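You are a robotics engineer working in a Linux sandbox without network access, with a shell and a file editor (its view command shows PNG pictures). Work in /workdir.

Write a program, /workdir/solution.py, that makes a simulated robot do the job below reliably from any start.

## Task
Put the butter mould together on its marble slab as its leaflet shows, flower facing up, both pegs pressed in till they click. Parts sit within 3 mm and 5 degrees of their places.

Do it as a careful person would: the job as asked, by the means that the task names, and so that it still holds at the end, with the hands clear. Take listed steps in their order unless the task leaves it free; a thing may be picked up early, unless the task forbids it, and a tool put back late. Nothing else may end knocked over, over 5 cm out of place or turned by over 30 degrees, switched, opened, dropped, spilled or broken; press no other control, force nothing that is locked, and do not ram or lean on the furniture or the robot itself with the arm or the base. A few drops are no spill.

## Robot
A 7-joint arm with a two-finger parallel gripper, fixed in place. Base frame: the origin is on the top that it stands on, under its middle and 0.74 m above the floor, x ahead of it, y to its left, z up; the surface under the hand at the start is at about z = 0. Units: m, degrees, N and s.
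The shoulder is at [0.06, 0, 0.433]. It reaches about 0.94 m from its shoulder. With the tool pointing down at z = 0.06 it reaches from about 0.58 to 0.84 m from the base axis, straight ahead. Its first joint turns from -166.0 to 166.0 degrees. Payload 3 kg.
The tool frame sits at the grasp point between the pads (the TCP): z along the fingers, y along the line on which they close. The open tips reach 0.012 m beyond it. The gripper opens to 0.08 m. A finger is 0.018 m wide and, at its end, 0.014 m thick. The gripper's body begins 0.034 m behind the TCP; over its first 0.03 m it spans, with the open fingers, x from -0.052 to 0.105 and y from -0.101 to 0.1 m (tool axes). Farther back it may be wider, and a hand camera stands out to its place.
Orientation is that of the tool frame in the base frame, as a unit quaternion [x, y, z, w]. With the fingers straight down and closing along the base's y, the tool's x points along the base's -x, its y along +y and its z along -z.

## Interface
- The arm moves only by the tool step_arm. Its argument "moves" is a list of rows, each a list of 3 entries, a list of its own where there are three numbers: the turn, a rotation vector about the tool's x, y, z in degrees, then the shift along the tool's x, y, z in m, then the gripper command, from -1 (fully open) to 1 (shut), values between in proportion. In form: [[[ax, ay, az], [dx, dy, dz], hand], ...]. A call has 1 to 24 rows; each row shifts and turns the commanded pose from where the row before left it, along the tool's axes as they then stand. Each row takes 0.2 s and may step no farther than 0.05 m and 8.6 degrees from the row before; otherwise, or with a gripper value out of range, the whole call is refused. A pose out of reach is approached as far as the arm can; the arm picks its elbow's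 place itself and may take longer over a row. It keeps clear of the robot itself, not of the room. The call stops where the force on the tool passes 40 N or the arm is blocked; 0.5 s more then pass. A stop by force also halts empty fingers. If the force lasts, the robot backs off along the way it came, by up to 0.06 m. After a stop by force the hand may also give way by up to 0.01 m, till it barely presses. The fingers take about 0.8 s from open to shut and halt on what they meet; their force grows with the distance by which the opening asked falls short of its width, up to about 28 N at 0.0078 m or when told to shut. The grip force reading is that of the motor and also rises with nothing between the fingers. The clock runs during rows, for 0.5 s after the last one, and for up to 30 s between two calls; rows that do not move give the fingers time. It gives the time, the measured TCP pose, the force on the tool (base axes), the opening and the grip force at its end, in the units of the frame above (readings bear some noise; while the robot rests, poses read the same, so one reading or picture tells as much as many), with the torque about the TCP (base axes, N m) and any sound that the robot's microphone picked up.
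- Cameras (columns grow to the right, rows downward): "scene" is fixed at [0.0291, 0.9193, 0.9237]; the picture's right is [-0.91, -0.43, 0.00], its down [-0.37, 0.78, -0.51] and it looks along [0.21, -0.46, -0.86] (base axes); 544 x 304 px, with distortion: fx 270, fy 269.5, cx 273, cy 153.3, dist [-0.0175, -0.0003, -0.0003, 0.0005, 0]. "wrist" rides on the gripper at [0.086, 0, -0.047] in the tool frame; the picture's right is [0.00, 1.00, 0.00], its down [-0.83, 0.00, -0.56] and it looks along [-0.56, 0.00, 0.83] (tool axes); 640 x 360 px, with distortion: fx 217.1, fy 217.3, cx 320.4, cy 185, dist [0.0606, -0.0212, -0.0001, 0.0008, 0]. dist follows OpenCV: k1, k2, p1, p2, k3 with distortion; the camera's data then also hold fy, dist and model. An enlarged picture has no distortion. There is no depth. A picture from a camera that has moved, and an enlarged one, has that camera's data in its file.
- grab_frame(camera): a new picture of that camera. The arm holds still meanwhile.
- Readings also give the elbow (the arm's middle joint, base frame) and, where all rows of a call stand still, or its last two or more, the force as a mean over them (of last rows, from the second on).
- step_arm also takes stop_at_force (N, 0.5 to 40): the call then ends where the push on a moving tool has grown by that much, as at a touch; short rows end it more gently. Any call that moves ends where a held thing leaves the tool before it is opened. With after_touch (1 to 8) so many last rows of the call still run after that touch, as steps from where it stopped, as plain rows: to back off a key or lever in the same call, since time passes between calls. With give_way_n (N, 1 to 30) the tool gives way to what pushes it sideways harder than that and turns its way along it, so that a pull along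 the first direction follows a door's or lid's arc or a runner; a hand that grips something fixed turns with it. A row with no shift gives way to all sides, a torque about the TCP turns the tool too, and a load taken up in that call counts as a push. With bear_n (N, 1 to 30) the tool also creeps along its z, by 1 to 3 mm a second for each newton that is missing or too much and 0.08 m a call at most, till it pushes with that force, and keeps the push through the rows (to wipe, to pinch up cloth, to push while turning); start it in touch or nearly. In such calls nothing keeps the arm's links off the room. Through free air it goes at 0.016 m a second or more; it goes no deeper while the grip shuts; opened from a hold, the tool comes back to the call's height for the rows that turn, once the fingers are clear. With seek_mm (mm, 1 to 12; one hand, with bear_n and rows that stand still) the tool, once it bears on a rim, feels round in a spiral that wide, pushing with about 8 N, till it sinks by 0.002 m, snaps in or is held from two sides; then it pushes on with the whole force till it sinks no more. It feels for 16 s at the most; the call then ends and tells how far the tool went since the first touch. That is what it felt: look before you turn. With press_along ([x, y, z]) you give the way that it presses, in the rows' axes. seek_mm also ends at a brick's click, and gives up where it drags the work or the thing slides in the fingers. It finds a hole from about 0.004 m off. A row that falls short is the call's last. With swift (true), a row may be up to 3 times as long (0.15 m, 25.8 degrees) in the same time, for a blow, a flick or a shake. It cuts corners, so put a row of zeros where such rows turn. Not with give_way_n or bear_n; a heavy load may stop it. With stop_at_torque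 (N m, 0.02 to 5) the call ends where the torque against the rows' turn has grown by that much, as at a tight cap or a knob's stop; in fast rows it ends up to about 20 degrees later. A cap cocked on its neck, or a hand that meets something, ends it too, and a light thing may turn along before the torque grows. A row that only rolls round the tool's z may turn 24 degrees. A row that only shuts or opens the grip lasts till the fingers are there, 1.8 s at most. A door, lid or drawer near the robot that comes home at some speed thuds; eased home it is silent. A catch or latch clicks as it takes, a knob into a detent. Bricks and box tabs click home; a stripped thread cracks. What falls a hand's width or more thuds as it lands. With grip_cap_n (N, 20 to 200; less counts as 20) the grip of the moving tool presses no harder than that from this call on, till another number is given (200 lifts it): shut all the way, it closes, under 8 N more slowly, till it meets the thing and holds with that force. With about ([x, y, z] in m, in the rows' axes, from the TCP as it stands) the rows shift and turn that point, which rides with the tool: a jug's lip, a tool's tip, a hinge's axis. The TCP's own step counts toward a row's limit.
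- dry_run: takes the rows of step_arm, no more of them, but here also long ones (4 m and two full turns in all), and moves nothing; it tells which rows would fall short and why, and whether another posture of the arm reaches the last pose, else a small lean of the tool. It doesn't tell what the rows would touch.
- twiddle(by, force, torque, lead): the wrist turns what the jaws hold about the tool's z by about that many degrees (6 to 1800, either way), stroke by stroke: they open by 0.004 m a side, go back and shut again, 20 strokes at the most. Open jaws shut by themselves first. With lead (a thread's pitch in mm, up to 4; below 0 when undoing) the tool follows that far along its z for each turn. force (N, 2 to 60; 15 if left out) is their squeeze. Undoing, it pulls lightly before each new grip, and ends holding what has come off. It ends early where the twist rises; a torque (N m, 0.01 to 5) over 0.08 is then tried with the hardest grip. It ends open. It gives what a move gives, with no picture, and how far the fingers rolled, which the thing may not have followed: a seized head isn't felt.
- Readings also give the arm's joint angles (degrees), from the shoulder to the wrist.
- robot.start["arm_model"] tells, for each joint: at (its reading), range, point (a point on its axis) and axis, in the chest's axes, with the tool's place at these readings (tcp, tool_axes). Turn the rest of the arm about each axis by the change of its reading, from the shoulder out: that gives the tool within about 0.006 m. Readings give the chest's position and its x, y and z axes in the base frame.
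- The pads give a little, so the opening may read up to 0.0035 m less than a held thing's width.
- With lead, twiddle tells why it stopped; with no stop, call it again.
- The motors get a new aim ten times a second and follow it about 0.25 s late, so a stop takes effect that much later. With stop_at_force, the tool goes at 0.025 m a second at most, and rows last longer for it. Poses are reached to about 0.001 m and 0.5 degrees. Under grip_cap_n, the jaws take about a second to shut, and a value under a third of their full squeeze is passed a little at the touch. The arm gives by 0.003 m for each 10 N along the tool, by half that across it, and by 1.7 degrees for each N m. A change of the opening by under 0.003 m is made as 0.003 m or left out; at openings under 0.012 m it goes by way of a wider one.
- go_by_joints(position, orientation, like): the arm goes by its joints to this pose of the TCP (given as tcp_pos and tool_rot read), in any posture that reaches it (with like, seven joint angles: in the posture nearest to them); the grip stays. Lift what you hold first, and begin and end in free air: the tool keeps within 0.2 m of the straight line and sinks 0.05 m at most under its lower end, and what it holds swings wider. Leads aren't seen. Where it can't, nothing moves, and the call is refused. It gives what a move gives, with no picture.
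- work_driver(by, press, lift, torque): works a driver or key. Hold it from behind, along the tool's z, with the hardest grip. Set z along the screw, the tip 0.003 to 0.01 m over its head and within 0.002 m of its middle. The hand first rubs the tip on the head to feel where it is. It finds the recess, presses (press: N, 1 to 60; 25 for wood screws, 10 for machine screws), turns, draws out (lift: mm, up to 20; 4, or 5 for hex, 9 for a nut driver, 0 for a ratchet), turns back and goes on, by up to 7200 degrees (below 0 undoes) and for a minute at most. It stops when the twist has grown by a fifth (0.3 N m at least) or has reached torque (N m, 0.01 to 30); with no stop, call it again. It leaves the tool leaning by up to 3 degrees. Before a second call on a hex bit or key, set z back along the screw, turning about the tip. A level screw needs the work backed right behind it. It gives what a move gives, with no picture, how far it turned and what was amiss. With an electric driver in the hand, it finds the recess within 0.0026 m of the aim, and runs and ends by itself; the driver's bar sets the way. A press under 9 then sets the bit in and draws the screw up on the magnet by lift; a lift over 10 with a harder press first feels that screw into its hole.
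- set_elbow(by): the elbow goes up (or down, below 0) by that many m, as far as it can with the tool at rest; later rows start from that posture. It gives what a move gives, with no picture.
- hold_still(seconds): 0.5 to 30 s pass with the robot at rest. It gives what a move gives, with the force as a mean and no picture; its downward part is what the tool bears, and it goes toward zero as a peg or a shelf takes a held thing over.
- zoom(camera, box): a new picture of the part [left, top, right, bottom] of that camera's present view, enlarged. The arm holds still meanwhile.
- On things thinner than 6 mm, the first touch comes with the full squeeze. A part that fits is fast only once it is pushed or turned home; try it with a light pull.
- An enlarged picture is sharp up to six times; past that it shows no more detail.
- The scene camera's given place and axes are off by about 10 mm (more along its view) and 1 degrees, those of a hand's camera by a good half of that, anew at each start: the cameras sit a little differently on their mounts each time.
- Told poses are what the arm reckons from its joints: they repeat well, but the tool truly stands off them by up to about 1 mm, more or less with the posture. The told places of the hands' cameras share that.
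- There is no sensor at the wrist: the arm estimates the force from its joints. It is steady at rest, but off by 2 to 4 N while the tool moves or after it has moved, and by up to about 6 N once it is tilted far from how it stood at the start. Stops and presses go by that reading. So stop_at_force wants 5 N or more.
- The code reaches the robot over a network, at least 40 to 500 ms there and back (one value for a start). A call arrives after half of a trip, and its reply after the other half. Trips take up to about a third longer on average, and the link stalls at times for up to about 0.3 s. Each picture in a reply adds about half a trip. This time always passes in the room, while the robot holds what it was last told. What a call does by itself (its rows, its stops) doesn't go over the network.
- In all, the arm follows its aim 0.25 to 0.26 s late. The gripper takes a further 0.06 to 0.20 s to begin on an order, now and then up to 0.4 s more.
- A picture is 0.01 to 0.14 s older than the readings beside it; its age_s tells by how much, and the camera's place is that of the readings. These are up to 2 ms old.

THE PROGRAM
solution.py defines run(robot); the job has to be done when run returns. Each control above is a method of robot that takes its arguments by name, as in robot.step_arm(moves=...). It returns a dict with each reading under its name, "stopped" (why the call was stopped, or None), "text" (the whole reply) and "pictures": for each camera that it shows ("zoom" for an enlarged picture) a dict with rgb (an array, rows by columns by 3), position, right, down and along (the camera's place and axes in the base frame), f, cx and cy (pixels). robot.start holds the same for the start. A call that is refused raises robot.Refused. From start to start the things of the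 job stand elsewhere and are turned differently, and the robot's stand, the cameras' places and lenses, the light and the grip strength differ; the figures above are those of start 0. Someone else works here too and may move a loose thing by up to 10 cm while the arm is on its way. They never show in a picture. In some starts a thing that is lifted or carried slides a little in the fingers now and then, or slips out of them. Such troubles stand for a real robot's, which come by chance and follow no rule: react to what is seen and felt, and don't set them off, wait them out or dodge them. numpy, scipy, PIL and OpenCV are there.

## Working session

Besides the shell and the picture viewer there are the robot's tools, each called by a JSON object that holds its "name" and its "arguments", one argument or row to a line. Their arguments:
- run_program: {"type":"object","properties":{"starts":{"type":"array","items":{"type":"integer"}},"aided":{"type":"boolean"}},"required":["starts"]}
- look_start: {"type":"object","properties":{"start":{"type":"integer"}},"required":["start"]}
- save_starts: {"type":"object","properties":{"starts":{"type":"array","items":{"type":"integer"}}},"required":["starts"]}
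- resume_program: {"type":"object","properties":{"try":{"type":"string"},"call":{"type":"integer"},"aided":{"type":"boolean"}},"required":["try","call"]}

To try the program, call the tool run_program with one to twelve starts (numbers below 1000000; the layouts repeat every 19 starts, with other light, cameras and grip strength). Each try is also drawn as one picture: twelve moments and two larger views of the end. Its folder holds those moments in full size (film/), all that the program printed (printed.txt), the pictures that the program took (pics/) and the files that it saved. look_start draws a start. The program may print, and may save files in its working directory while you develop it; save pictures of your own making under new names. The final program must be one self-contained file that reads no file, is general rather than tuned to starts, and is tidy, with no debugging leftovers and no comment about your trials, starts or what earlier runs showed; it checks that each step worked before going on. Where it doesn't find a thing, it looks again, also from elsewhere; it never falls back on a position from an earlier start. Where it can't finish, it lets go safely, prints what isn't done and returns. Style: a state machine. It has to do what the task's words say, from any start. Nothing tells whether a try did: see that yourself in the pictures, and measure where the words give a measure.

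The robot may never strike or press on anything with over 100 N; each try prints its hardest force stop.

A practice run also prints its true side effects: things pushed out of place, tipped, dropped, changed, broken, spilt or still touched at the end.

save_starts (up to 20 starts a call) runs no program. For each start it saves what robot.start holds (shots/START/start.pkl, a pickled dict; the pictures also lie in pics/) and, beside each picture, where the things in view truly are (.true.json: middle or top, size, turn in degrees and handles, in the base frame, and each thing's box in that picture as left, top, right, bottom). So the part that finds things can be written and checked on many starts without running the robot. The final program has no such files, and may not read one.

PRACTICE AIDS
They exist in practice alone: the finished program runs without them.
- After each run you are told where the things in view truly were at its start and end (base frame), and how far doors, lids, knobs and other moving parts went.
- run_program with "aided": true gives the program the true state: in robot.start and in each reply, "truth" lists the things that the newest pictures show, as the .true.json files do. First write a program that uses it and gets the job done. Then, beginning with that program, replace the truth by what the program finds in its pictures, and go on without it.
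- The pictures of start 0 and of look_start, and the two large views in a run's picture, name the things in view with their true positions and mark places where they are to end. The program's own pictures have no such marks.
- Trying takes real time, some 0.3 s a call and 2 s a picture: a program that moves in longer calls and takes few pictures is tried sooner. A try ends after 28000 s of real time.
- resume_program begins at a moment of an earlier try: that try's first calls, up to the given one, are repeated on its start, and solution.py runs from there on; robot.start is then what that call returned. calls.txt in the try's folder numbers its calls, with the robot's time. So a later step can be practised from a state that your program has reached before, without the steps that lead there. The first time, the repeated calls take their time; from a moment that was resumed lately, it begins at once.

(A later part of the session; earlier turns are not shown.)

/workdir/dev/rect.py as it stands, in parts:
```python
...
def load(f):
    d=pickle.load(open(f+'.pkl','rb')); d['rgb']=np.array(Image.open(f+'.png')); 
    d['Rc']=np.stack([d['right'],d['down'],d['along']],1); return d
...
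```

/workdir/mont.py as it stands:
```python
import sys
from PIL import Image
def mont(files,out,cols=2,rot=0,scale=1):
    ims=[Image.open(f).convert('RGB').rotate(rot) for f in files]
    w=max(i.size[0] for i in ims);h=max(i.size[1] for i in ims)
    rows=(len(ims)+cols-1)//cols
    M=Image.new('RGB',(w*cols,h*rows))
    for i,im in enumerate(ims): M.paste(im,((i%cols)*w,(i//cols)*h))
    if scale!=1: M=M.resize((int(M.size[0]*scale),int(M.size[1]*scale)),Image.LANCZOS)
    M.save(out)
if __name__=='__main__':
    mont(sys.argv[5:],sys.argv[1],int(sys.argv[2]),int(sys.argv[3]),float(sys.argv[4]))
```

View /tmp/m1.png

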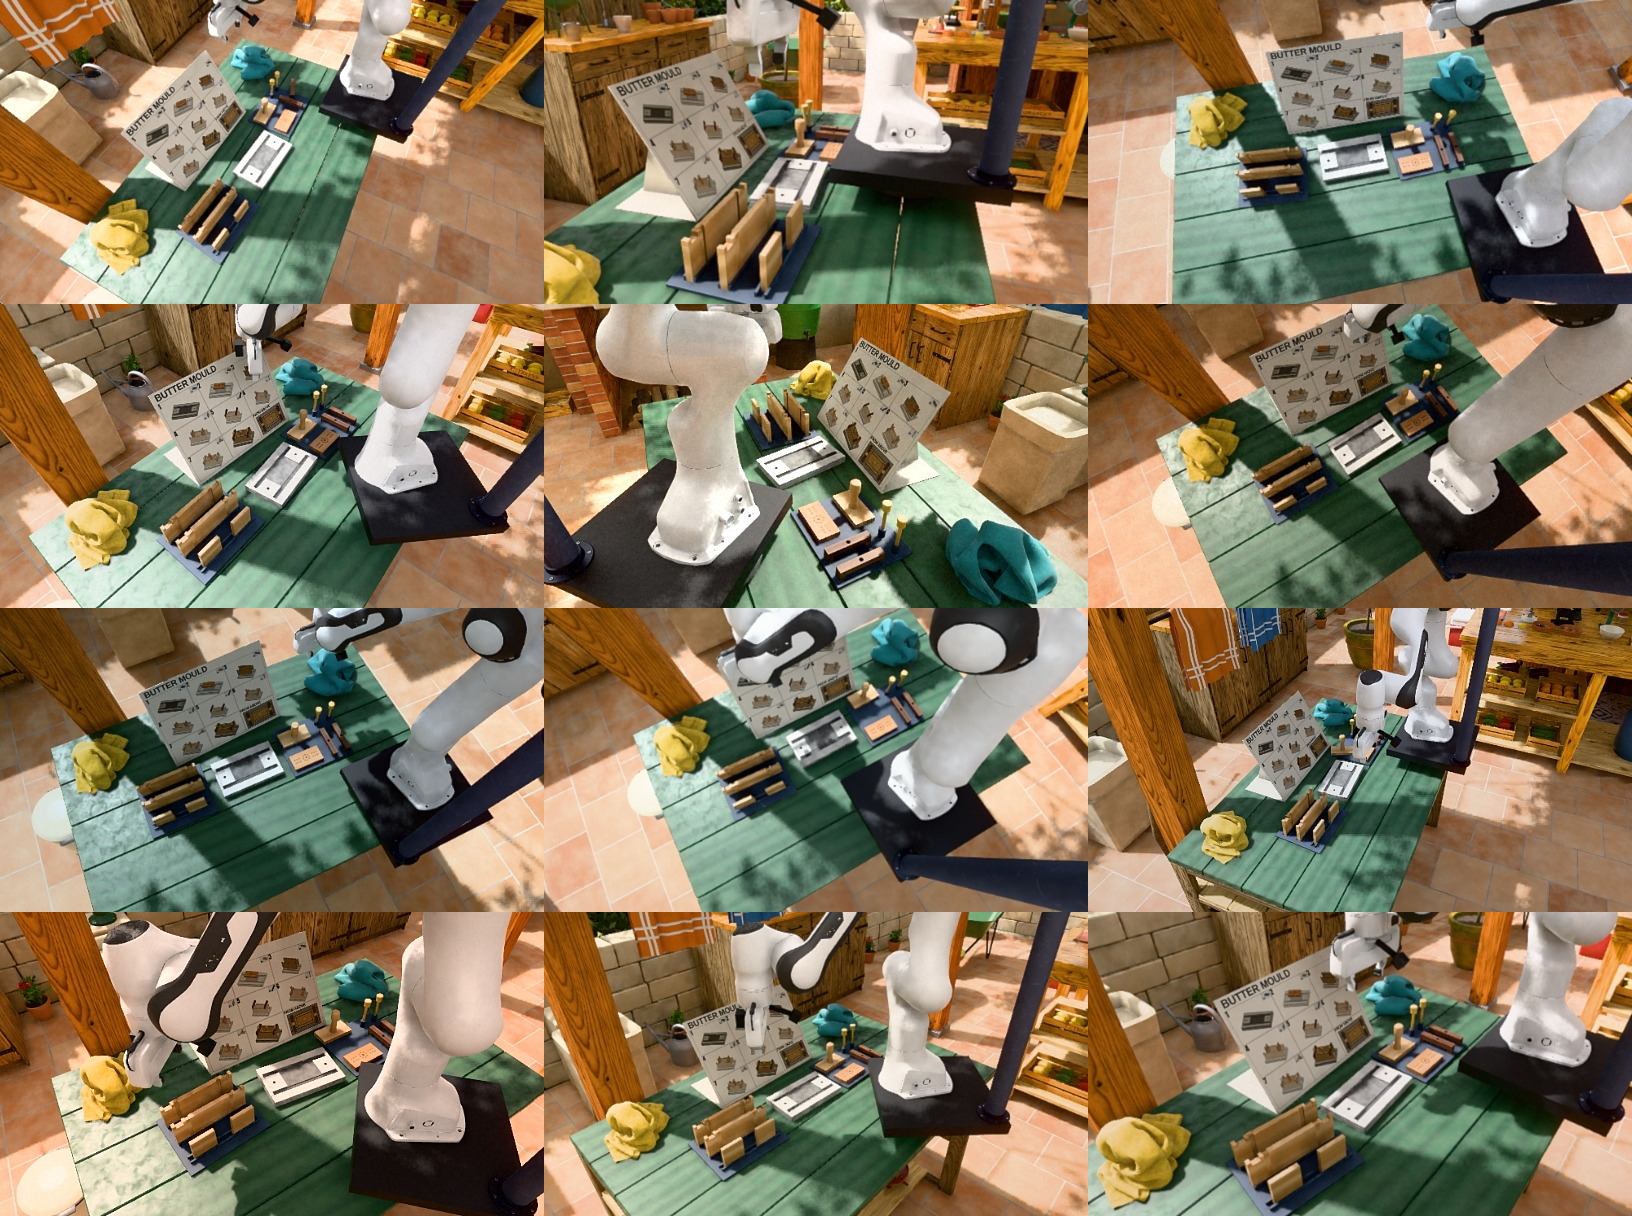

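View /tmp/m2.png

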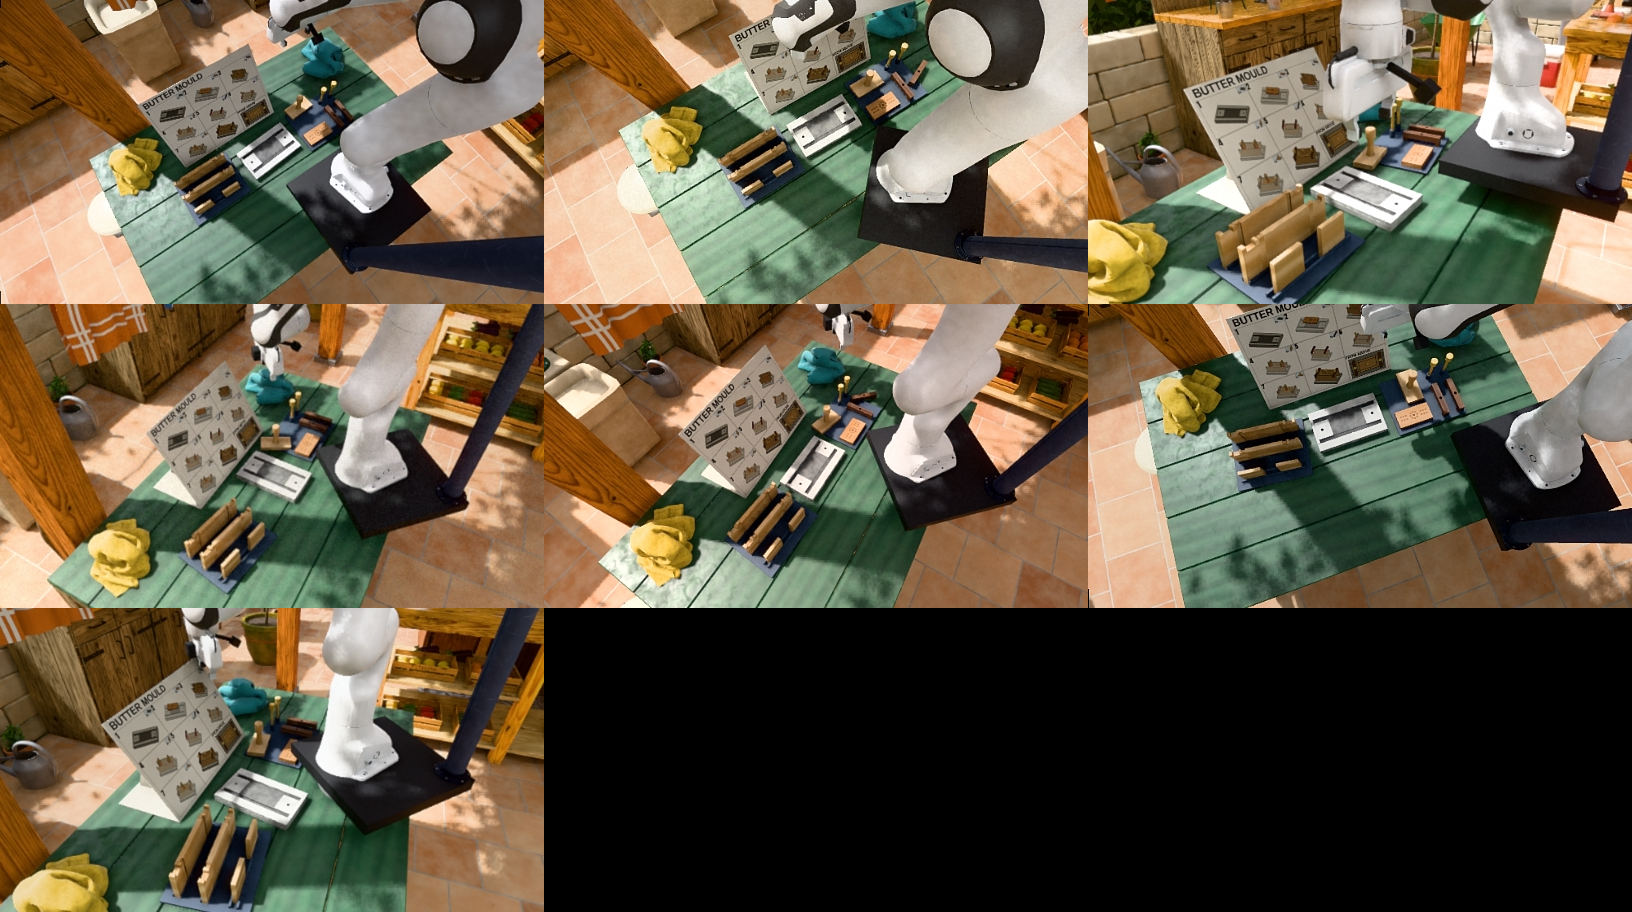

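```bash
cd /workdir; python3 - <<'E'
import json,pickle
for s in range(19):
    d=json.load(open(f'shots/{s}/pics/000_scene.true.json'))
    st=pickle.load(open(f'shots/{s}/start.pkl','rb'))
    T=[t for t in d['things'] if 'centre' in t]
    print('==',s,[round(x*1e3) for x in st['tcp_pos']],[round(x*1e3) for x in st['pictures']['scene']['position']],' | '.join('%s %d,%d,%s'%(t['name'].split()[-1] if 'board' not in t['name'] or 'rack' in t['name'] else t['name'].split()[0],round(t['centre'][0]*1e3),round(t['centre'][1]*1e3),t.get('yaw')) for t in T))
print([t for t in d['things']][-6:])
print({k:(v if k!='pictures' else {a:{c:e for c,e in b.items() if c!='rgb'} for a,b in v.items()}) for k,v in st.items() if k not in('arm_model','text')})
E
cd runs/008_start6; python3 ../../mont.py /tmp/m3.png 3 0 0.85 print_pre.png print_grip.png print_hover.png long1_pre.png long1_up.png long1_hover.png ../010_start6/short1_pre.png ../010_start6/short1_up.png ../010_start6/short1_hover.png ../013_start6/yoke1_grip.png ../013_start6/yoke1_hover.png ../013_start6/peg1_hover.png
```

```text
== 0 [518, 214, 316] [29, 919, 924] slab 262,477,-96.0 | long 296,751,-97.0 | short 243,813,-97.0 | yoke 280,180,-90.0 | long 356,744,83.0 | short 230,704,-97.0 | yoke 304,99,-160.0 | print 260,277,-90.0 | plunger 355,277,-90.0 | peg 370,180,180.0 | peg 370,130,180.0 | shorts 545,29,None | leaflet 542,503,-93.0 | mould 310,225,-90.0
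== 1 [219, 348, 331] [-13, 922, 441] slab 253,133,-87.0 | long 242,396,-92.0 | short 184,453,-92.0 | yoke 219,-163,-90.0 | long 302,395,88.0 | short 181,343,-92.0 | yoke 219,-213,-90.0 | print 199,-66,-90.0 | plunger 294,-66,-90.0 | peg 309,-163,-180.0 | peg 309,-213,-180.0 | rack 242,396,-92.0 | leaflet 486,121,-89.0
== 2 [508, 130, 320] [-65, 520, 1025] slab 310,480,-90.0 | long 296,753,-95.0 | short 241,813,-95.0 | yoke 270,180,-88.0 | long 356,748,85.0 | short 232,703,-95.0 | yoke 271,130,-88.0 | print 247,277,-88.0 | plunger 342,280,-88.0 | peg 360,183,-178.0 | peg 361,133,-178.0 | shorts 545,30,None | mould 298,226,-88.0 | leaflet 536,474,-91.0
== 3 [392, -287, 265] [429, 557, 791] slab 325,-78,-128.0 | long 540,101,-134.0 | short 536,183,-134.0 | yoke 113,-283,-135.0 | long 583,59,46.0 | short 459,104,-134.0 | yoke 78,-318,-135.0 | print 168,-200,-135.0 | plunger 235,-267,-135.0 | peg 177,-346,135.0 | peg 141,-382,135.0 | leaflet 490,-269,-138.0 | mould 166,-272,-135.0 | shorts 194,-577,None
== 4 [435, 124, 288] [-346, -367, 619] slab 365,-59,146.0 | long 527,88,-135.0 | short 523,170,-135.0 | yoke 113,-272,-132.0 | long 569,46,45.0 | short 445,92,-135.0 | yoke 80,-309,-132.0 | print 163,-187,-132.0 | plunger 234,-250,-132.0 | peg 180,-332,138.0 | peg 147,-370,138.0 | rack 527,88,-135.0 | leaflet 542,-225,-136.0
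== 5 [485, 21, 271] [-21, 395, 967] slab 292,175,-87.0 | long 298,442,-90.0 | short 238,497,-90.0 | yoke 280,-120,-90.0 | long 358,442,90.0 | short 238,387,-90.0 | yoke 280,-170,-90.0 | print 260,-23,-90.0 | plunger 355,-23,-90.0 | peg 370,-120,180.0 | peg 370,-170,180.0 | leaflet 544,162,-91.0 | mould 310,-75,-90.0 | shorts 545,-271,None
== 6 [460, 140, 308] [-222, 638, 1295] slab 310,480,-90.0 | long 310,738,-90.0 | short 250,793,-90.0 | yoke 280,180,-90.0 | long 370,737,90.0 | short 249,683,-90.0 | yoke 280,130,-90.0 | print 260,277,-90.0 | plunger 355,277,-90.0 | peg 370,180,180.0 | peg 370,130,180.0 | shorts 545,29,None | mould 310,225,-90.0 | leaflet 538,496,-85.0
== 7 [486, 278, 304] [-10, 384, 985] slab 329,185,90.0 | long 300,461,-93.0 | short 243,519,-93.0 | yoke 280,-120,-90.0 | long 360,458,87.0 | short 237,409,-93.0 | yoke 280,-170,-90.0 | print 260,-23,-90.0 | plunger 399,-33,92.0 | peg 370,-120,180.0 | peg 370,-170,180.0 | leaflet 540,180,-90.0 | rack 300,461,-93.0
== 8 [111, 529, 320] [-280, 1546, 1160] slab 287,385,-86.0 | long 283,650,-93.0 | short 225,708,-93.0 | yoke 280,80,-90.0 | long 343,647,87.0 | short 220,598,-93.0 | yoke 280,30,-90.0 | print 260,177,-90.0 | plunger 367,199,25.0 | peg 370,80,-180.0 | peg 370,30,-180.0 | rack 283,650,-93.0
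== 9 [549, 111, 257] [232, 551, 794] slab 303,-123,38.0 | long 495,82,-130.0 | short 485,162,-130.0 | yoke 78,-318,-135.0 | long 541,43,50.0 | short 414,78,-130.0 | yoke 42,-354,-135.0 | print 132,-235,-135.0 | plunger 232,-322,45.0 | peg 141,-382,135.0 | peg 106,-417,135.0 | rack 495,82,-130.0 | t-shirt 804,29,None | leaflet 474,-290,-135.0
== 10 [470, 121, 330] [342, 1002, 856] slab 365,-50,-138.0 | long 558,150,-138.0 | short 559,231,-138.0 | yoke 148,-247,-135.0 | long 598,105,42.0 | short 477,158,-138.0 | yoke 113,-283,-135.0 | print 203,-165,-135.0 | plunger 270,-232,-135.0 | peg 212,-311,135.0 | peg 177,-346,135.0 | rack 558,150,-138.0 | leaflet 548,-214,-135.0
== 11 [373, 301, 281] [-166, 954, 674] slab 302,376,-86.0 | long 290,637,-100.0 | short 240,701,-100.0 | yoke 280,80,-90.0 | long 349,627,80.0 | short 222,592,-100.0 | yoke 280,30,-90.0 | print 260,177,-90.0 | plunger 355,177,-90.0 | peg 370,80,-180.0 | peg 370,30,-180.0 | leaflet 540,364,-86.0 | mould 310,125,-90.0 | rack 290,637,-100.0
== 12 [476, -41, 337] [2, 387, 978] slab 311,179,-85.0 | long 312,437,-89.0 | short 251,491,-89.0 | yoke 280,-120,-90.0 | long 372,437,91.0 | short 253,381,-89.0 | yoke 280,-170,-90.0 | print 260,-23,-90.0 | plunger 399,-28,-85.0 | peg 370,-120,180.0 | peg 370,-170,180.0 | mould 310,-75,-90.0 | shorts 545,-271,None | leaflet 537,275,-89.0
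== 13 [399, -276, 273] [265, 222, 995] slab 314,-124,-137.0 | long 491,53,-135.0 | short 488,134,-135.0 | yoke 78,-318,-135.0 | long 534,11,45.0 | short 410,57,-135.0 | yoke 31,-381,-22.0 | print 132,-235,-135.0 | plunger 199,-303,-135.0 | peg 141,-382,135.0 | peg 106,-417,135.0 | leaflet 420,-340,-137.0 | mould 131,-308,-135.0 | rack 491,53,-135.0
== 14 [181, 450, 272] [-116, 965, 524] slab 280,303,-5.0 | long 308,536,-95.0 | short 253,596,-95.0 | yoke 289,-19,-83.0 | long 368,530,85.0 | short 243,486,-95.0 | yoke 295,-68,-83.0 | print 257,75,-83.0 | plunger 364,143,-81.0 | peg 379,-8,-173.0 | peg 385,-57,-173.0 | rack 308,536,-95.0 | leaflet 540,280,-90.0
== 15 [244, -353, 289] [574, 730, 1036] slab 293,-131,133.0 | long 502,85,-145.0 | short 512,166,-145.0 | yoke 78,-318,-135.0 | long 536,36,35.0 | short 422,103,-145.0 | yoke 42,-354,-135.0 | print 132,-235,-135.0 | plunger 240,-278,163.0 | peg 141,-382,135.0 | peg 106,-417,135.0 | mould 131,-308,-135.0 | leaflet 474,-290,-135.0 | shorts 159,-612,None
== 16 [171, -432, 255] [453, 408, 885] slab 346,-86,-135.0 | long 521,90,-139.0 | short 523,171,-139.0 | yoke 113,-283,-135.0 | long 561,45,41.0 | short 440,99,-139.0 | yoke 74,-351,-86.0 | print 168,-200,-135.0 | plunger 252,-267,32.0 | peg 177,-346,135.0 | peg 141,-382,135.0 | shorts 194,-577,None | mould 166,-272,-135.0 | leaflet 522,-249,-131.0
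== 17 [391, 300, 297] [-42, 550, 981] slab 310,480,-90.0 | long 296,735,-97.0 | short 243,797,-97.0 | yoke 280,180,-90.0 | long 356,728,83.0 | short 230,688,-97.0 | yoke 280,130,-90.0 | print 260,277,-90.0 | plunger 358,251,180.0 | peg 370,180,180.0 | peg 370,130,180.0 | mould 310,225,-90.0 | leaflet 538,492,-89.0 | shorts 545,29,None
== 18 [298, -384, 255] [555, 580, 686] slab 279,-48,124.0 | long 450,102,-128.0 | short 437,182,-128.0 | yoke 45,-269,-138.0 | long 498,65,52.0 | short 369,95,-128.0 | yoke 1,-310,45.0 | print 105,-190,-138.0 | plunger 185,-270,-127.0 | peg 105,-337,132.0 | peg 68,-370,132.0 | leaflet 417,-278,-136.0 | mould 99,-262,-138.0 | shorts 124,-577,None
[{'name': 'butter plunger', 'centre': [0.185, -0.27, 0.054], 'size': [0.108, 0.054, 0.092], 'yaw': -127.0, 'tilt': 0, 'foot_top_z': [0.008, 0.1], 'box': [247, 113, 271, 149]}, {'name': 'boxwood peg', 'centre': [0.105, -0.337, 0.06], 'size': [0.021, 0.021, 0.105], 'yaw': 132.0, 'tilt': 0, 'foot_top_z': [0.008, 0.113], 'box': [269, 95, 275, 117]}, {'name': 'boxwood peg', 'centre': [0.068, -0.37, 0.06], 'size': [0.021, 0.021, 0.105], 'yaw': 132.0, 'tilt': 0, 'foot_top_z': [0.008, 0.113], 'box': [275, 88, 281, 110]}, {'name': 'butter mould leaflet', 'centre': [0.417, -0.278, 0.133], 'size': [0.42, 0.193, 0.265], 'yaw': -136.0, 'tilt': 0, 'foot_top_z': [0.0, 0.265], 'box': [102, 49, 245, 214]}, {'name': 'mould parts board', 'centre': [0.099, -0.262, 0.017], 'size': [0.23, 0.19, 0.033], 'yaw': -138.0, 'tilt': 0, 'foot_top_z': [0.0, 0.033], 'box': [243, 108, 320, 161]}, {'name': 'teal swim shorts', 'centre': [0.124, -0.577, 0.031], 'corners': [[0.098, -0.682, 0.008], [0.195, -0.662, 0.008], [0.196, -0.489, 0.022], [0.025, -0.532, 0.006]], 'top_z': 0.106, 'own_corners': [[0.115, -0.524, 0.001], [0.057, -0.624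, 0.001], [0.117, -0.63, 0.004], [0.156, -0.62, 0.001]], 'lies_open': 0.24, 'neck': [0.185, -0.671, 0.02], 'box': [218, 69, 268, 108]}]
{'stopped': None, 't': 0.0, 'tcp_pos': [0.2977, -0.3845, 0.2548], 'tool_rot': [0.0, 1.0, -0.001, 0.0], 'force': [0.0, 0.0, 0.0], 'torque': [0.0, 0.0, 0.0], 'gripper_width': 0.08, 'grip_force': 0.1, 'joint angles': [-56.7, 1.9, -1.5, 146.6, 0.1, 31.3, -58.3], 'elbow': [0.1091, -0.0789, 0.746], 'chest position': [-0.0, -0.0, 0.4329], 'chest axes': [[1.0, 0.0, 0.0], [0.0, 1.0, 0.0], [0.0, 0.0, 1.0]], 'pictures': {'scene': {'position': array([0.555 , 0.5798, 0.686 ]), 'right': array([-0.8952,  0.4457,  0.    ]), 'down': array([ 0.2797,  0.5617, -0.7786]), 'along': array([-0.3471, -0.697 , -0.6275]), 'f': 346.9, 'cx': 273.0, 'cy': 153.3, 'fy': 346.2, 'dist': array([-0.0175, -0.0003, -0.0003,  0.0005,  0.    ]), 'model': 'radial', 'age_s': 0.105}, 'wrist': {'position': array([ 0.2132, -0.384 ,  0.3026]), 'right': array([ 1.0e-04,  1.0e+00, -1.3e-03]), 'down': array([8.267e-01, 7.000e-04, 5.626e-01]), 'along': array([ 0.5626, -0.0011, -0.8267]), 'f': 217.1, 'cx': 320.4, 'cy': 185.0, 'fy': 217.3, 'dist': array([ 0.0606, -0.0212, -0.0001,  0.0008,  0.    ]), 'model': 'radial', 'age_s': 0.105}}}
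```

View /tmp/m3.png

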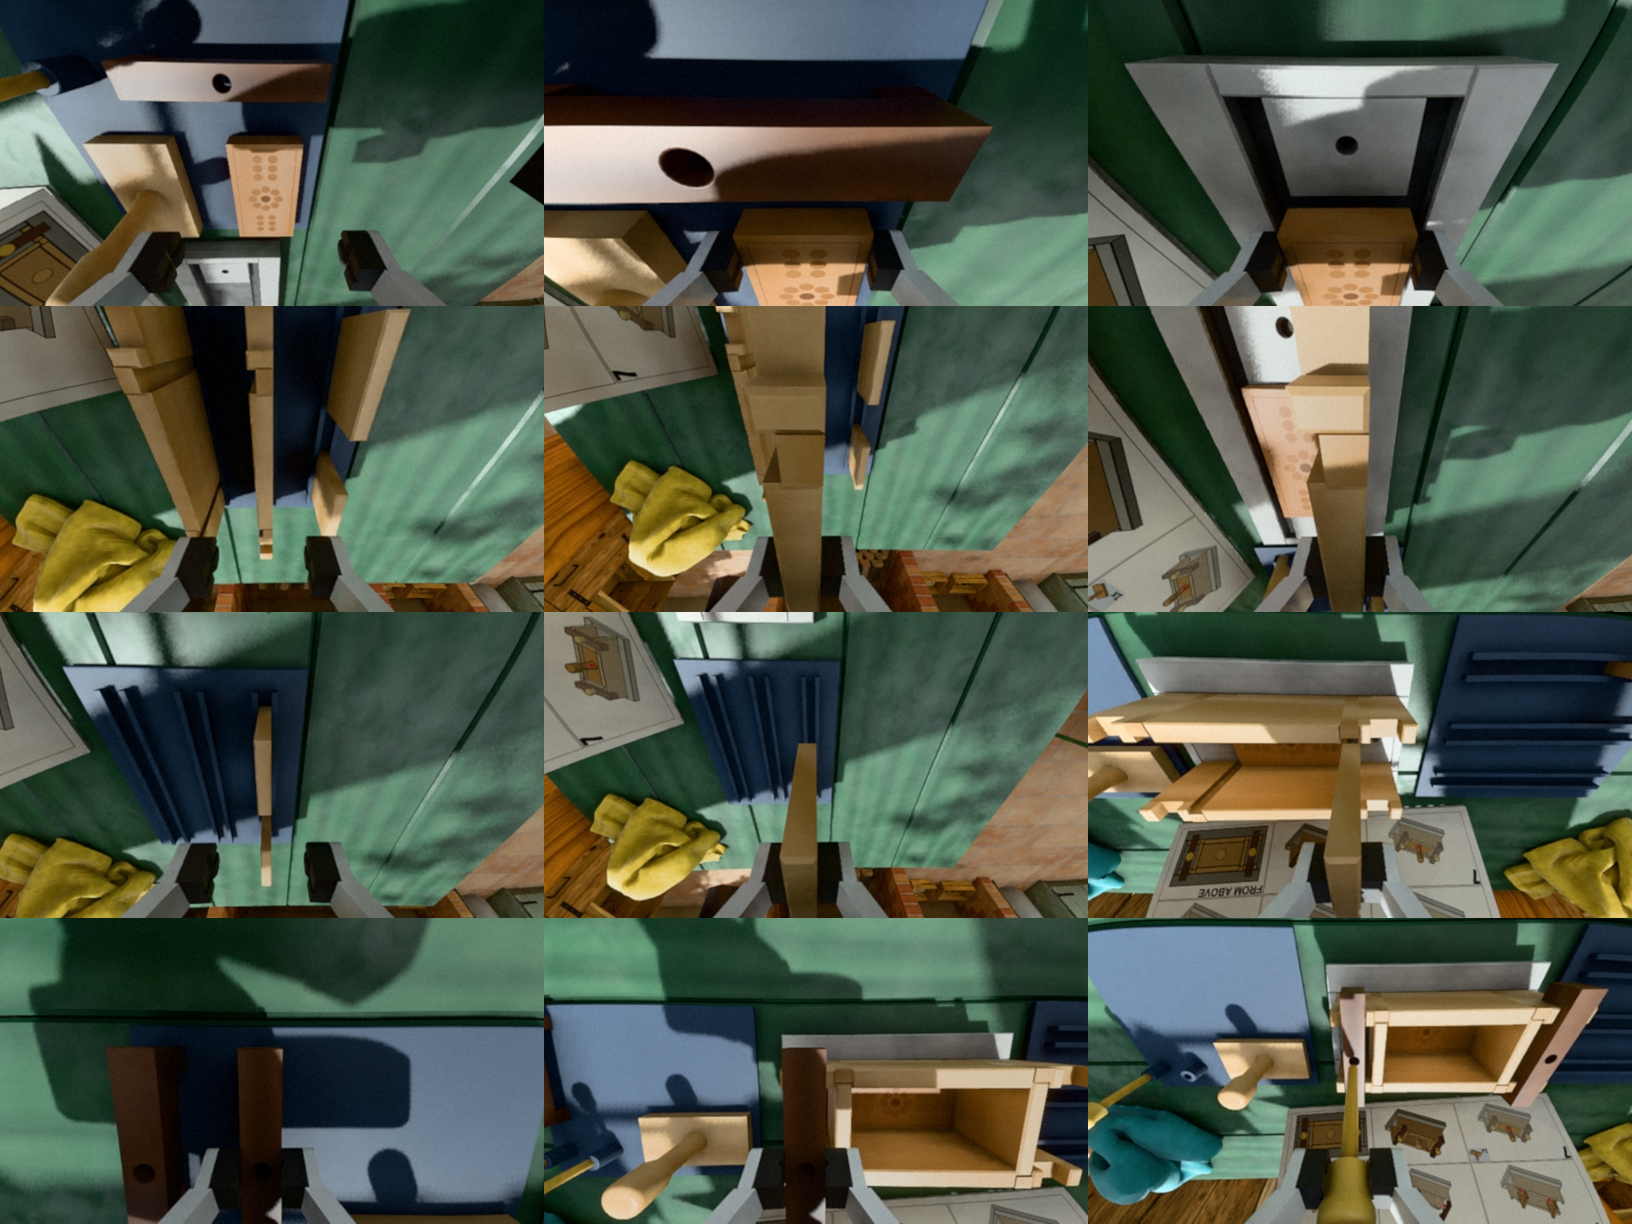

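```bash
cd /workdir; ls runs/013_start6 | head -50; ls runs/013_start6/pics | head; head -12 runs/013_start6/calls.txt | cut -c1-200; python3 -c "
import pickle
from PIL import Image
for n in ['print_hover','print_hover_0']:
    print(Image.open('runs/008_start6/'+n+'.png').size, pickle.load(open('runs/008_start6/'+n+'.pkl','rb')))
import glob
print({Image.open(f).size for f in glob.glob('runs/00[47]_start6/*.png')})
for s in range(19):
    st=pickle.load(open(f'shots/{s}/start.pkl','rb')); w=st['pictures']['wrist']
    import numpy as np
    from scipy.spatial.transform import Rotation as R
    T=R.from_quat(st['tool_rot']).as_matrix()
    print(s,w['f'],w['cx'],w['cy'],w['dist'],((w['position']-st['tcp_pos'])@T*1e3).round(1),(w['along']@T).round(3))
"; cat runs/013_start6/pics/$(ls runs/013_start6/pics | grep json | sed -n 5p); grep -h dry_run -r dev/*.py | head; grep -i -h "dry" runs/*/printed.txt | head -5 | cut -c1-600
```

```text
calls.txt
film
film.png
peg1_done.pkl
peg1_done.png
peg1_done_0.pkl
peg1_done_0.png
peg1_done_1.pkl
peg1_done_1.png
peg1_down.pkl
peg1_down.png
peg1_down_0.pkl
peg1_down_0.png
peg1_down_1.pkl
peg1_down_1.png
peg1_grip.pkl
peg1_grip.png
peg1_grip_0.pkl
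peg1_grip_0.png
peg1_grip_1.pkl
peg1_grip_1.png
peg1_hover.pkl
peg1_hover.png
peg1_hover_0.pkl
peg1_hover_0.png
peg1_hover_1.pkl
peg1_hover_1.png
peg2_done.pkl
peg2_done.png
peg2_done_0.pkl
peg2_done_0.png
peg2_done_1.pkl
peg2_done_1.png
peg2_down.pkl
peg2_down.png
peg2_down_0.pkl
peg2_down_0.png
peg2_down_1.pkl
peg2_down_1.png
peg2_grip.pkl
peg2_grip.png
peg2_grip_0.pkl
peg2_grip_0.png
peg2_grip_1.pkl
peg2_grip_1.png
peg2_hover.pkl
peg2_hover.png
peg2_hover_0.pkl
peg2_hover_0.png
peg2_hover_1.pkl
148_wrist.json
148_wrist.png
149_zoom.json
149_zoom.png
150_zoom.json
150_zoom.png
165_wrist.json
165_wrist.png
166_zoom.json
166_zoom.png
1 0.8 s step_arm
2 4.0 s step_arm
3 5.1 s step_arm
4 6.7 s step_arm
5 7.7 s step_arm
6 8.6 s set_elbow
7 10.4 s step_arm
8 11.2 s step_arm
9 12.8 s step_arm
10 14.2 s step_arm
11 16.0 s step_arm
12 18.0 s step_arm
(640, 360) {'position': array([0.3093, 0.3547, 0.0957]), 'right': array([-1.0e+00,  7.0e-04,  1.9e-03]), 'down': array([0.0016, 0.825 , 0.565 ]), 'along': array([-0.0012,  0.565 , -0.825 ]), 'f': 217.1, 'cx': 320.4, 'cy': 185.0, 'fy': 217.3, 'dist': array([ 0.0606, -0.0212, -0.0001,  0.0008,  0.    ]), 'model': 'radial', 'age_s': 0.02, 'tcp': array([309.8, 440.1,  48. ]), 'R': array([[-3.00089126e-06, -9.99999000e-01, -1.41442008e-03],
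       [-9.99990997e-01, -3.00089126e-06,  4.24326025e-03],
       [-4.24326025e-03,  1.41442008e-03, -9.99989997e-01]]), 'q': [49.8, 41.4, 6.9, 128.3, -22.6, 11.4, -12.8], 'w': 53.3}
(640, 358) {'position': array([0.3093, 0.3547, 0.0957]), 'right': array([-1.0e+00,  7.0e-04,  1.9e-03]), 'down': array([0.0017, 0.825 , 0.565 ]), 'along': array([-0.0012,  0.565 , -0.825 ]), 'f': 436.9, 'cx': 321.2, 'cy': 179.0, 'age_s': 0.043, 'tcp': array([309.8, 440.1,  48. ]), 'R': array([[-3.00089126e-06, -9.99999000e-01, -1.41442008e-03],
       [-9.99990997e-01, -3.00089126e-06,  4.24326025e-03],
       [-4.24326025e-03,  1.41442008e-03, -9.99989997e-01]]), 'q': [49.8, 41.4, 6.9, 128.3, -22.6, 11.4, -12.8], 'w': 53.3}
{(640, 358), (1280, 1000)}
0 217.1 320.4 185.0 [ 0.0606 -0.0212 -0.0001  0.0008  0.    ] [ 85.5  -1.  -47.5] [-0.562  0.001  0.827]
1 217.1 320.4 185.0 [ 0.0606 -0.0212 -0.0001  0.0008  0.    ] [ 85.2  -1.2 -48. ] [-0.563  0.     0.827]
2 217.1 320.4 185.0 [ 0.0606 -0.0212 -0.0001  0.0008  0.    ] [ 85.4  -0.7 -47.7] [-0.562 -0.     0.827]
3 217.1 320.4 185.0 [ 0.0606 -0.0212 -0.0001  0.0008  0.    ] [ 87.    0.5 -47.6] [-0.564 -0.001  0.826]
4 217.1 320.4 185.0 [ 0.0606 -0.0212 -0.0001  0.0008  0.    ] [ 86.5  -0.7 -47.8] [-0.562  0.001  0.827]
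5 217.1 320.4 185.0 [ 0.0606 -0.0212 -0.0001  0.0008  0.    ] [ 87.2   0.  -47.6] [-0.562 -0.001  0.827]
6 217.1 320.4 185.0 [ 0.0606 -0.0212 -0.0001  0.0008  0.    ] [ 86.3   0.8 -48.1] [-0.562 -0.     0.827]
7 217.1 320.4 185.0 [ 0.0606 -0.0212 -0.0001  0.0008  0.    ] [ 85.1  -1.2 -47.9] [-0.561 -0.002  0.828]
8 217.1 320.4 185.0 [ 0.0606 -0.0212 -0.0001  0.0008  0.    ] [ 85.3  -0.6 -47.8] [-0.562 -0.     0.827]
9 217.1 320.4 185.0 [ 0.0606 -0.0212 -0.0001  0.0008  0.    ] [ 84.9   0.4 -47.6] [-0.562 -0.001  0.827]
10 217.1 320.4 185.0 [ 0.0606 -0.0212 -0.0001  0.0008  0.    ] [ 86.2  -1.  -48. ] [-0.562  0.     0.827]
11 217.1 320.4 185.0 [ 0.0606 -0.0212 -0.0001  0.0008  0.    ] [ 85.4  -1.  -47.9] [-0.563  0.     0.827]
12 217.1 320.4 185.0 [ 0.0606 -0.0212 -0.0001  0.0008  0.    ] [ 85.7  -0.9 -47.8] [-0.562 -0.001  0.827]
13 217.1 320.4 185.0 [ 0.0606 -0.0212 -0.0001  0.0008  0.    ] [ 85.1  -0.6 -47.6] [-0.562 -0.001  0.827]
14 217.1 320.4 185.0 [ 0.0606 -0.0212 -0.0001  0.0008  0.    ] [ 86.4   0.5 -48. ] [-0.56   0.     0.828]
15 217.1 320.4 185.0 [ 0.0606 -0.0212 -0.0001  0.0008  0.    ] [ 86.4   0.6 -47.9] [-0.561 -0.     0.828]
16 217.1 320.4 185.0 [ 0.0606 -0.0212 -0.0001  0.0008  0.    ] [ 87.1   0.1 -47.5] [-0.562 -0.     0.827]
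17 217.1 320.4 185.0 [ 0.0606 -0.0212 -0.0001  0.0008  0.    ] [ 85.7   1.1 -47.6] [-0.563  0.001  0.826]
18 217.1 320.4 185.0 [ 0.0606 -0.0212 -0.0001  0.0008  0.    ] [ 84.5   0.4 -47.8] [-0.563  0.001  0.827]
{"position": [0.2519, 0.3989, 0.219], "right": [0.003, 1.0, -0.0003], "down": [0.9869, -0.0029, 0.1613], "along": [0.1613, -0.0008, -0.9869], "f": 436.9, "cx": 321.2, "cy": 179.0, "age_s": 0.052}            r = robot.dry_run(moves=[[rv.tolist(), d.tolist(), -1]])
```

```bash
cd /workdir; cat runs/005_start1/printed.txt | cut -c1-420 | head -40; cat dev/m_rack.py | head -60
```

```text
[0.6, 0, 0.03] every row is in reach ['every row is in reach']
[0.5, 0, 0.03] every row is in reach ['every row is in reach']
[0.4, 0, 0.03] every row is in reach ['every row is in reach']
[0.35, 0, 0.03] every row is in reach ['every row is in reach']
[0.3, 0, 0.03] every row is in reach ['every row is in reach']
[0.25, 0, 0.03] would fall short: row 1 (row 1: the arm would meet the robot's body; short by 0.294 m and 0.0 degrees; no clear posture reaches the last pose from here; it does with the tool turned by [-11.0, 11.0, 0.0] degrees about the base axes) ['would fall short']
[0.2, 0, 0.03] would fall short: row 1 (row 1: the arm would meet the robot's body; short by 0.308 m and 0.0 degrees; no clear posture reaches the last pose from here) ['would fall short']
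[0.4, 0, 0.03] every row is in reach ['every row is in reach']
[0.35, 0, 0.03] every row is in reach ['every row is in reach']
[0.3, 0, 0.03] every row is in reach ['every row is in reach']
[0.25, 0, 0.03] would fall short: row 1 (row 1: the arm would meet the robot's body; short by 0.294 m and 57.0 degrees; no clear posture reaches the last pose from here; it does with the tool turned by [-11.0, 11.0, 0.0] degrees about the base axes) ['would fall short']
[0.2, 0, 0.03] would fall short: row 1 (row 1: the arm would meet the robot's body; short by 0.308 m and 60.0 degrees; no clear posture reaches the last pose from here) ['would fall short']
[0.26, -0.023, 0.025] would fall short: row 1 (row 1: the arm would meet the robot's body; short by 0.349 m and 66.0 degrees; another posture of the arm reaches the last pose) ['would fall short']
[0.26, -0.023, 0.025] every row is in reach ['every row is in reach']
[0.132, -0.235, 0.025] would fall short: row 1 (row 1: the arm would meet the robot's body; short by 0.531 m and 36.0 degrees; another posture of the arm reaches the last pose) ['would fall short']
[0.132, -0.235, 0.025] would fall short: row 1 (row 1: the arm would meet the robot's body; short by 0.535 m and 108.0 degrees; another posture of the arm reaches the last pose) ['would fall short']
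[0.078, -0.318, 0.035] would fall short: row 1 (row 1: the arm would meet the robot's body; short by 0.617 m and 37.0 degrees; another posture of the arm reaches the last pose) ['would fall short']
move [0.3  0.35 0.2 ] err mm [0.1 0.  0.1] [0.   0.11 0.  ] F [-0.2, 0.4, 0.1] q [57.5, 7.3, -1.8, 151.7, 0.8, 21.1, 55.0] 
move [0.25 0.42 0.2 ] err mm [-0.9  0.5 -0.7] [0.23 0.   0.  ] F [0.6, -0.7, -0.4] q [63.9, 11.7, 1.8, 144.8, -1.1, 23.6, 66.7] 
move [0.25 0.42 0.2 ] err mm [ 1.  -0.4  0.8] [ 0.    0.16 -0.08] F [0.2, -0.5, -1.1] q [48.5, 11.9, 15.8, 144.8, -8.2, 24.1, -18.7] 
move [0.25 0.42 0.2 ] err mm [ 0.  -0.4  0.1] [ 0.12  0.1  -0.13] F [-0.9, -0.4, 0.7] q [37.6, 12.9, 25.9, 144.8, -13.9, 24.0, -94.4] 
from meas import *
import glob,os
names=sorted(os.path.basename(f)[:-4] for f in glob.glob('/workdir/runs/004_start6/rack*.pkl'))
V=views('/workdir/runs/004_start6',names)
def longb(t):
    m=M();c=t['c']
    m.box(-t['s0'],t['s0'],-6,6,0,78,c)
    for s in(1,-1):
        m.box(s*t['s0'],s*t['s1'],t['sy'],6,0,78,0,vert=False)
        m.box(s*t['s1'],s*100,-6,6,0,t['nz'],0)
        m.box(s*t['s1'],s*t['n0'],-6,6,t['nz'],78,c)
        m.box(s*t['n1'],s*100,-6,6,t['nz'],78,c)
    return m
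def short(t):
    m=M();m.box(-t['w'],t['w'],-t['t'],t['t'],0,70,t['c2']);return m
def rack(t):
    out=[f(t).place(t[k+'X'],t[k+'Y'],8,t[k+'W']) for f,k in((longb,'A'),(longb,'B'),(short,'C'),(short,'D'))]
    m=M()
    for y in(60,0,-60): m.box(-100,100,y-10,y+10,8,18,top=False,vert=False)
    return out+[m.place(310,738,0,-90)]
th={k:v for k,v in pickle.load(open('th_slab.pkl','rb')).items() if k in('dx','dy','dz','ax','ay','az')}
th.update(AX=310,AY=738,AW=90,BX=370,BY=737.5,BW=-90,CX=250,CY=793,CW=-90,DX=249.5,DY=683,DW=-90,c=1,c2=1,s0=54.6,s1=65.4,sy=-2,nz=68,n0=72.6,n1=91.4,w=31.5,t=5)
P=[k+a for k in 'ABCD' for a in 'XYW']
G,sig=groups(V,th)
fit(V,rack,th,P+G,[3,2,1.5],sig)
fit(V,rack,th,P+G+['s0','s1','sy','nz','n0','n1','w','t'],[2,1.5,1,.7,.5],sig)
fit(V,rack,th,P+G+['c','c2','s0','s1','sy','nz','n0','n1','w','t'],[.5,.4,.4],sig)
print(names)
stack([draw(V[i],rack,th,s=2,rot=180).resize((960,537),Image.LANCZOS) for i in(2,5,7,9)],'/tmp/a.png',2)
```

```bash
cd /workdir; python3 -c "
import pickle,glob,numpy as np
np.set_printoptions(precision=2,suppress=True)
for d in ['004_start6','008_start6','010_start6','013_start6']:
    A=[]
    for f in sorted(glob.glob('runs/'+d+'/*.pkl')):
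        p=pickle.load(open(f,'rb'))
        if 'tcp' in p and 'R' in p: A.append(np.r_[(p['position']*1e3-p['tcp'])@p['R'],p['along']@p['R']*100,p['right']@p['R']*100])
    A=np.array(A)
    if len(A): print(d,len(A),A.mean(0),A.std(0))
"; cat dev/e2.py | head -50; grep -n "dry_run" -B8 -A6 dev/e3.py dev/e4.py dev/e1.py dev/e2.py| head -60
```

```text
004_start6 30 [-273.36  198.24 -273.02  -56.24    0.02   82.69   -0.04  100.     -0.06] [127.84 414.05  35.16   0.08   0.06   0.05   0.07   0.     0.07]
008_start6 54 [ 84.85   0.39 -47.84 -56.23  -0.05  82.7   -0.04 100.     0.03] [0.2  0.19 0.12 0.07 0.1  0.05 0.08 0.   0.1 ]
010_start6 54 [ 85.32   0.59 -47.72 -56.27  -0.01  82.67  -0.   100.     0.01] [0.61 0.3  0.16 0.07 0.08 0.04 0.06 0.   0.07]
013_start6 48 [ 86.23   0.89 -47.7  -56.3    0.01  82.64   0.   100.    -0.01] [0.2  0.1  0.2  0.06 0.08 0.04 0.06 0.   0.08]
def run(robot):
    A = Arm(robot)
    def dry(p, R):
        d = A.R.T @ (np.array(p) - A.p); rv = np.degrees(Rot.from_matrix(A.R.T @ R).as_rotvec())
        try:
            r = robot.dry_run(moves=[[rv.tolist(), d.tolist(), -1]])
        except robot.Refused as e:
            print('refused', e); return
        print(p, r['text'], [k for k in r if k not in ('text','stopped','truth','pictures')])
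    for x in (0.6,0.5,0.4,0.35,0.3,0.25,0.2):
        dry([x,0,0.03], tool(0))
    for x in (0.4,0.35,0.3,0.25,0.2):
        dry([x,0,0.03], tool(90))
    dry([0.26,-0.023,0.025], tool(90,-20))
    dry([0.26,-0.023,0.025], tool(90,20))
    dry([0.132,-0.235,0.025], tool(-135+180))
    dry([0.132,-0.235,0.025], tool(-135))
    dry([0.078,-0.318,0.035], tool(-45))
    A.move([0.3,0.35,0.2], tool(0))
    for k,(yaw) in enumerate((0,90,170)):
        A.move([0.25,0.42,0.2], tool(yaw))
        sc = robot.start['pictures']['scene']
        q = A.p + [0,0,0.07] - sc['position']; u = sc['cx']+sc['f']*(q@sc['right'])/(q@sc['along']); v = sc['cy']+sc['f']*(q@sc['down'])/(q@sc['along'])
        r = robot.zoom(camera='scene', box=[int(u-130),int(max(0,v-73)),int(u+130),int(max(0,v-73)+146)])
        pic = r['pictures']['zoom']; Image.fromarray(pic['rgb']).save('h%d.png'%k)
        d = {k: v for k, v in pic.items() if k != 'rgb'}; d['tcp'] = A.p; d['R'] = A.R
        pickle.dump(d, open('h%d.pkl'%k, 'wb'))
dev/e2.py-1-def run(robot):
dev/e2.py-2-    A = Arm(robot)
dev/e2.py-3-    def dry(p, R):
dev/e2.py-4-        d = A.R.T @ (np.array(p) - A.p); rv = np.degrees(Rot.from_matrix(A.R.T @ R).as_rotvec())
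dev/e2.py-5-        try:
dev/e2.py:6:            r = robot.dry_run(moves=[[rv.tolist(), d.tolist(), -1]])
dev/e2.py-7-        except robot.Refused as e:
dev/e2.py-8-            print('refused', e); return
dev/e2.py-9-        print(p, r['text'], [k for k in r if k not in ('text','stopped','truth','pictures')])
dev/e2.py-10-    for x in (0.6,0.5,0.4,0.35,0.3,0.25,0.2):
dev/e2.py-11-        dry([x,0,0.03], tool(0))
dev/e2.py-12-    for x in (0.4,0.35,0.3,0.25,0.2):
```

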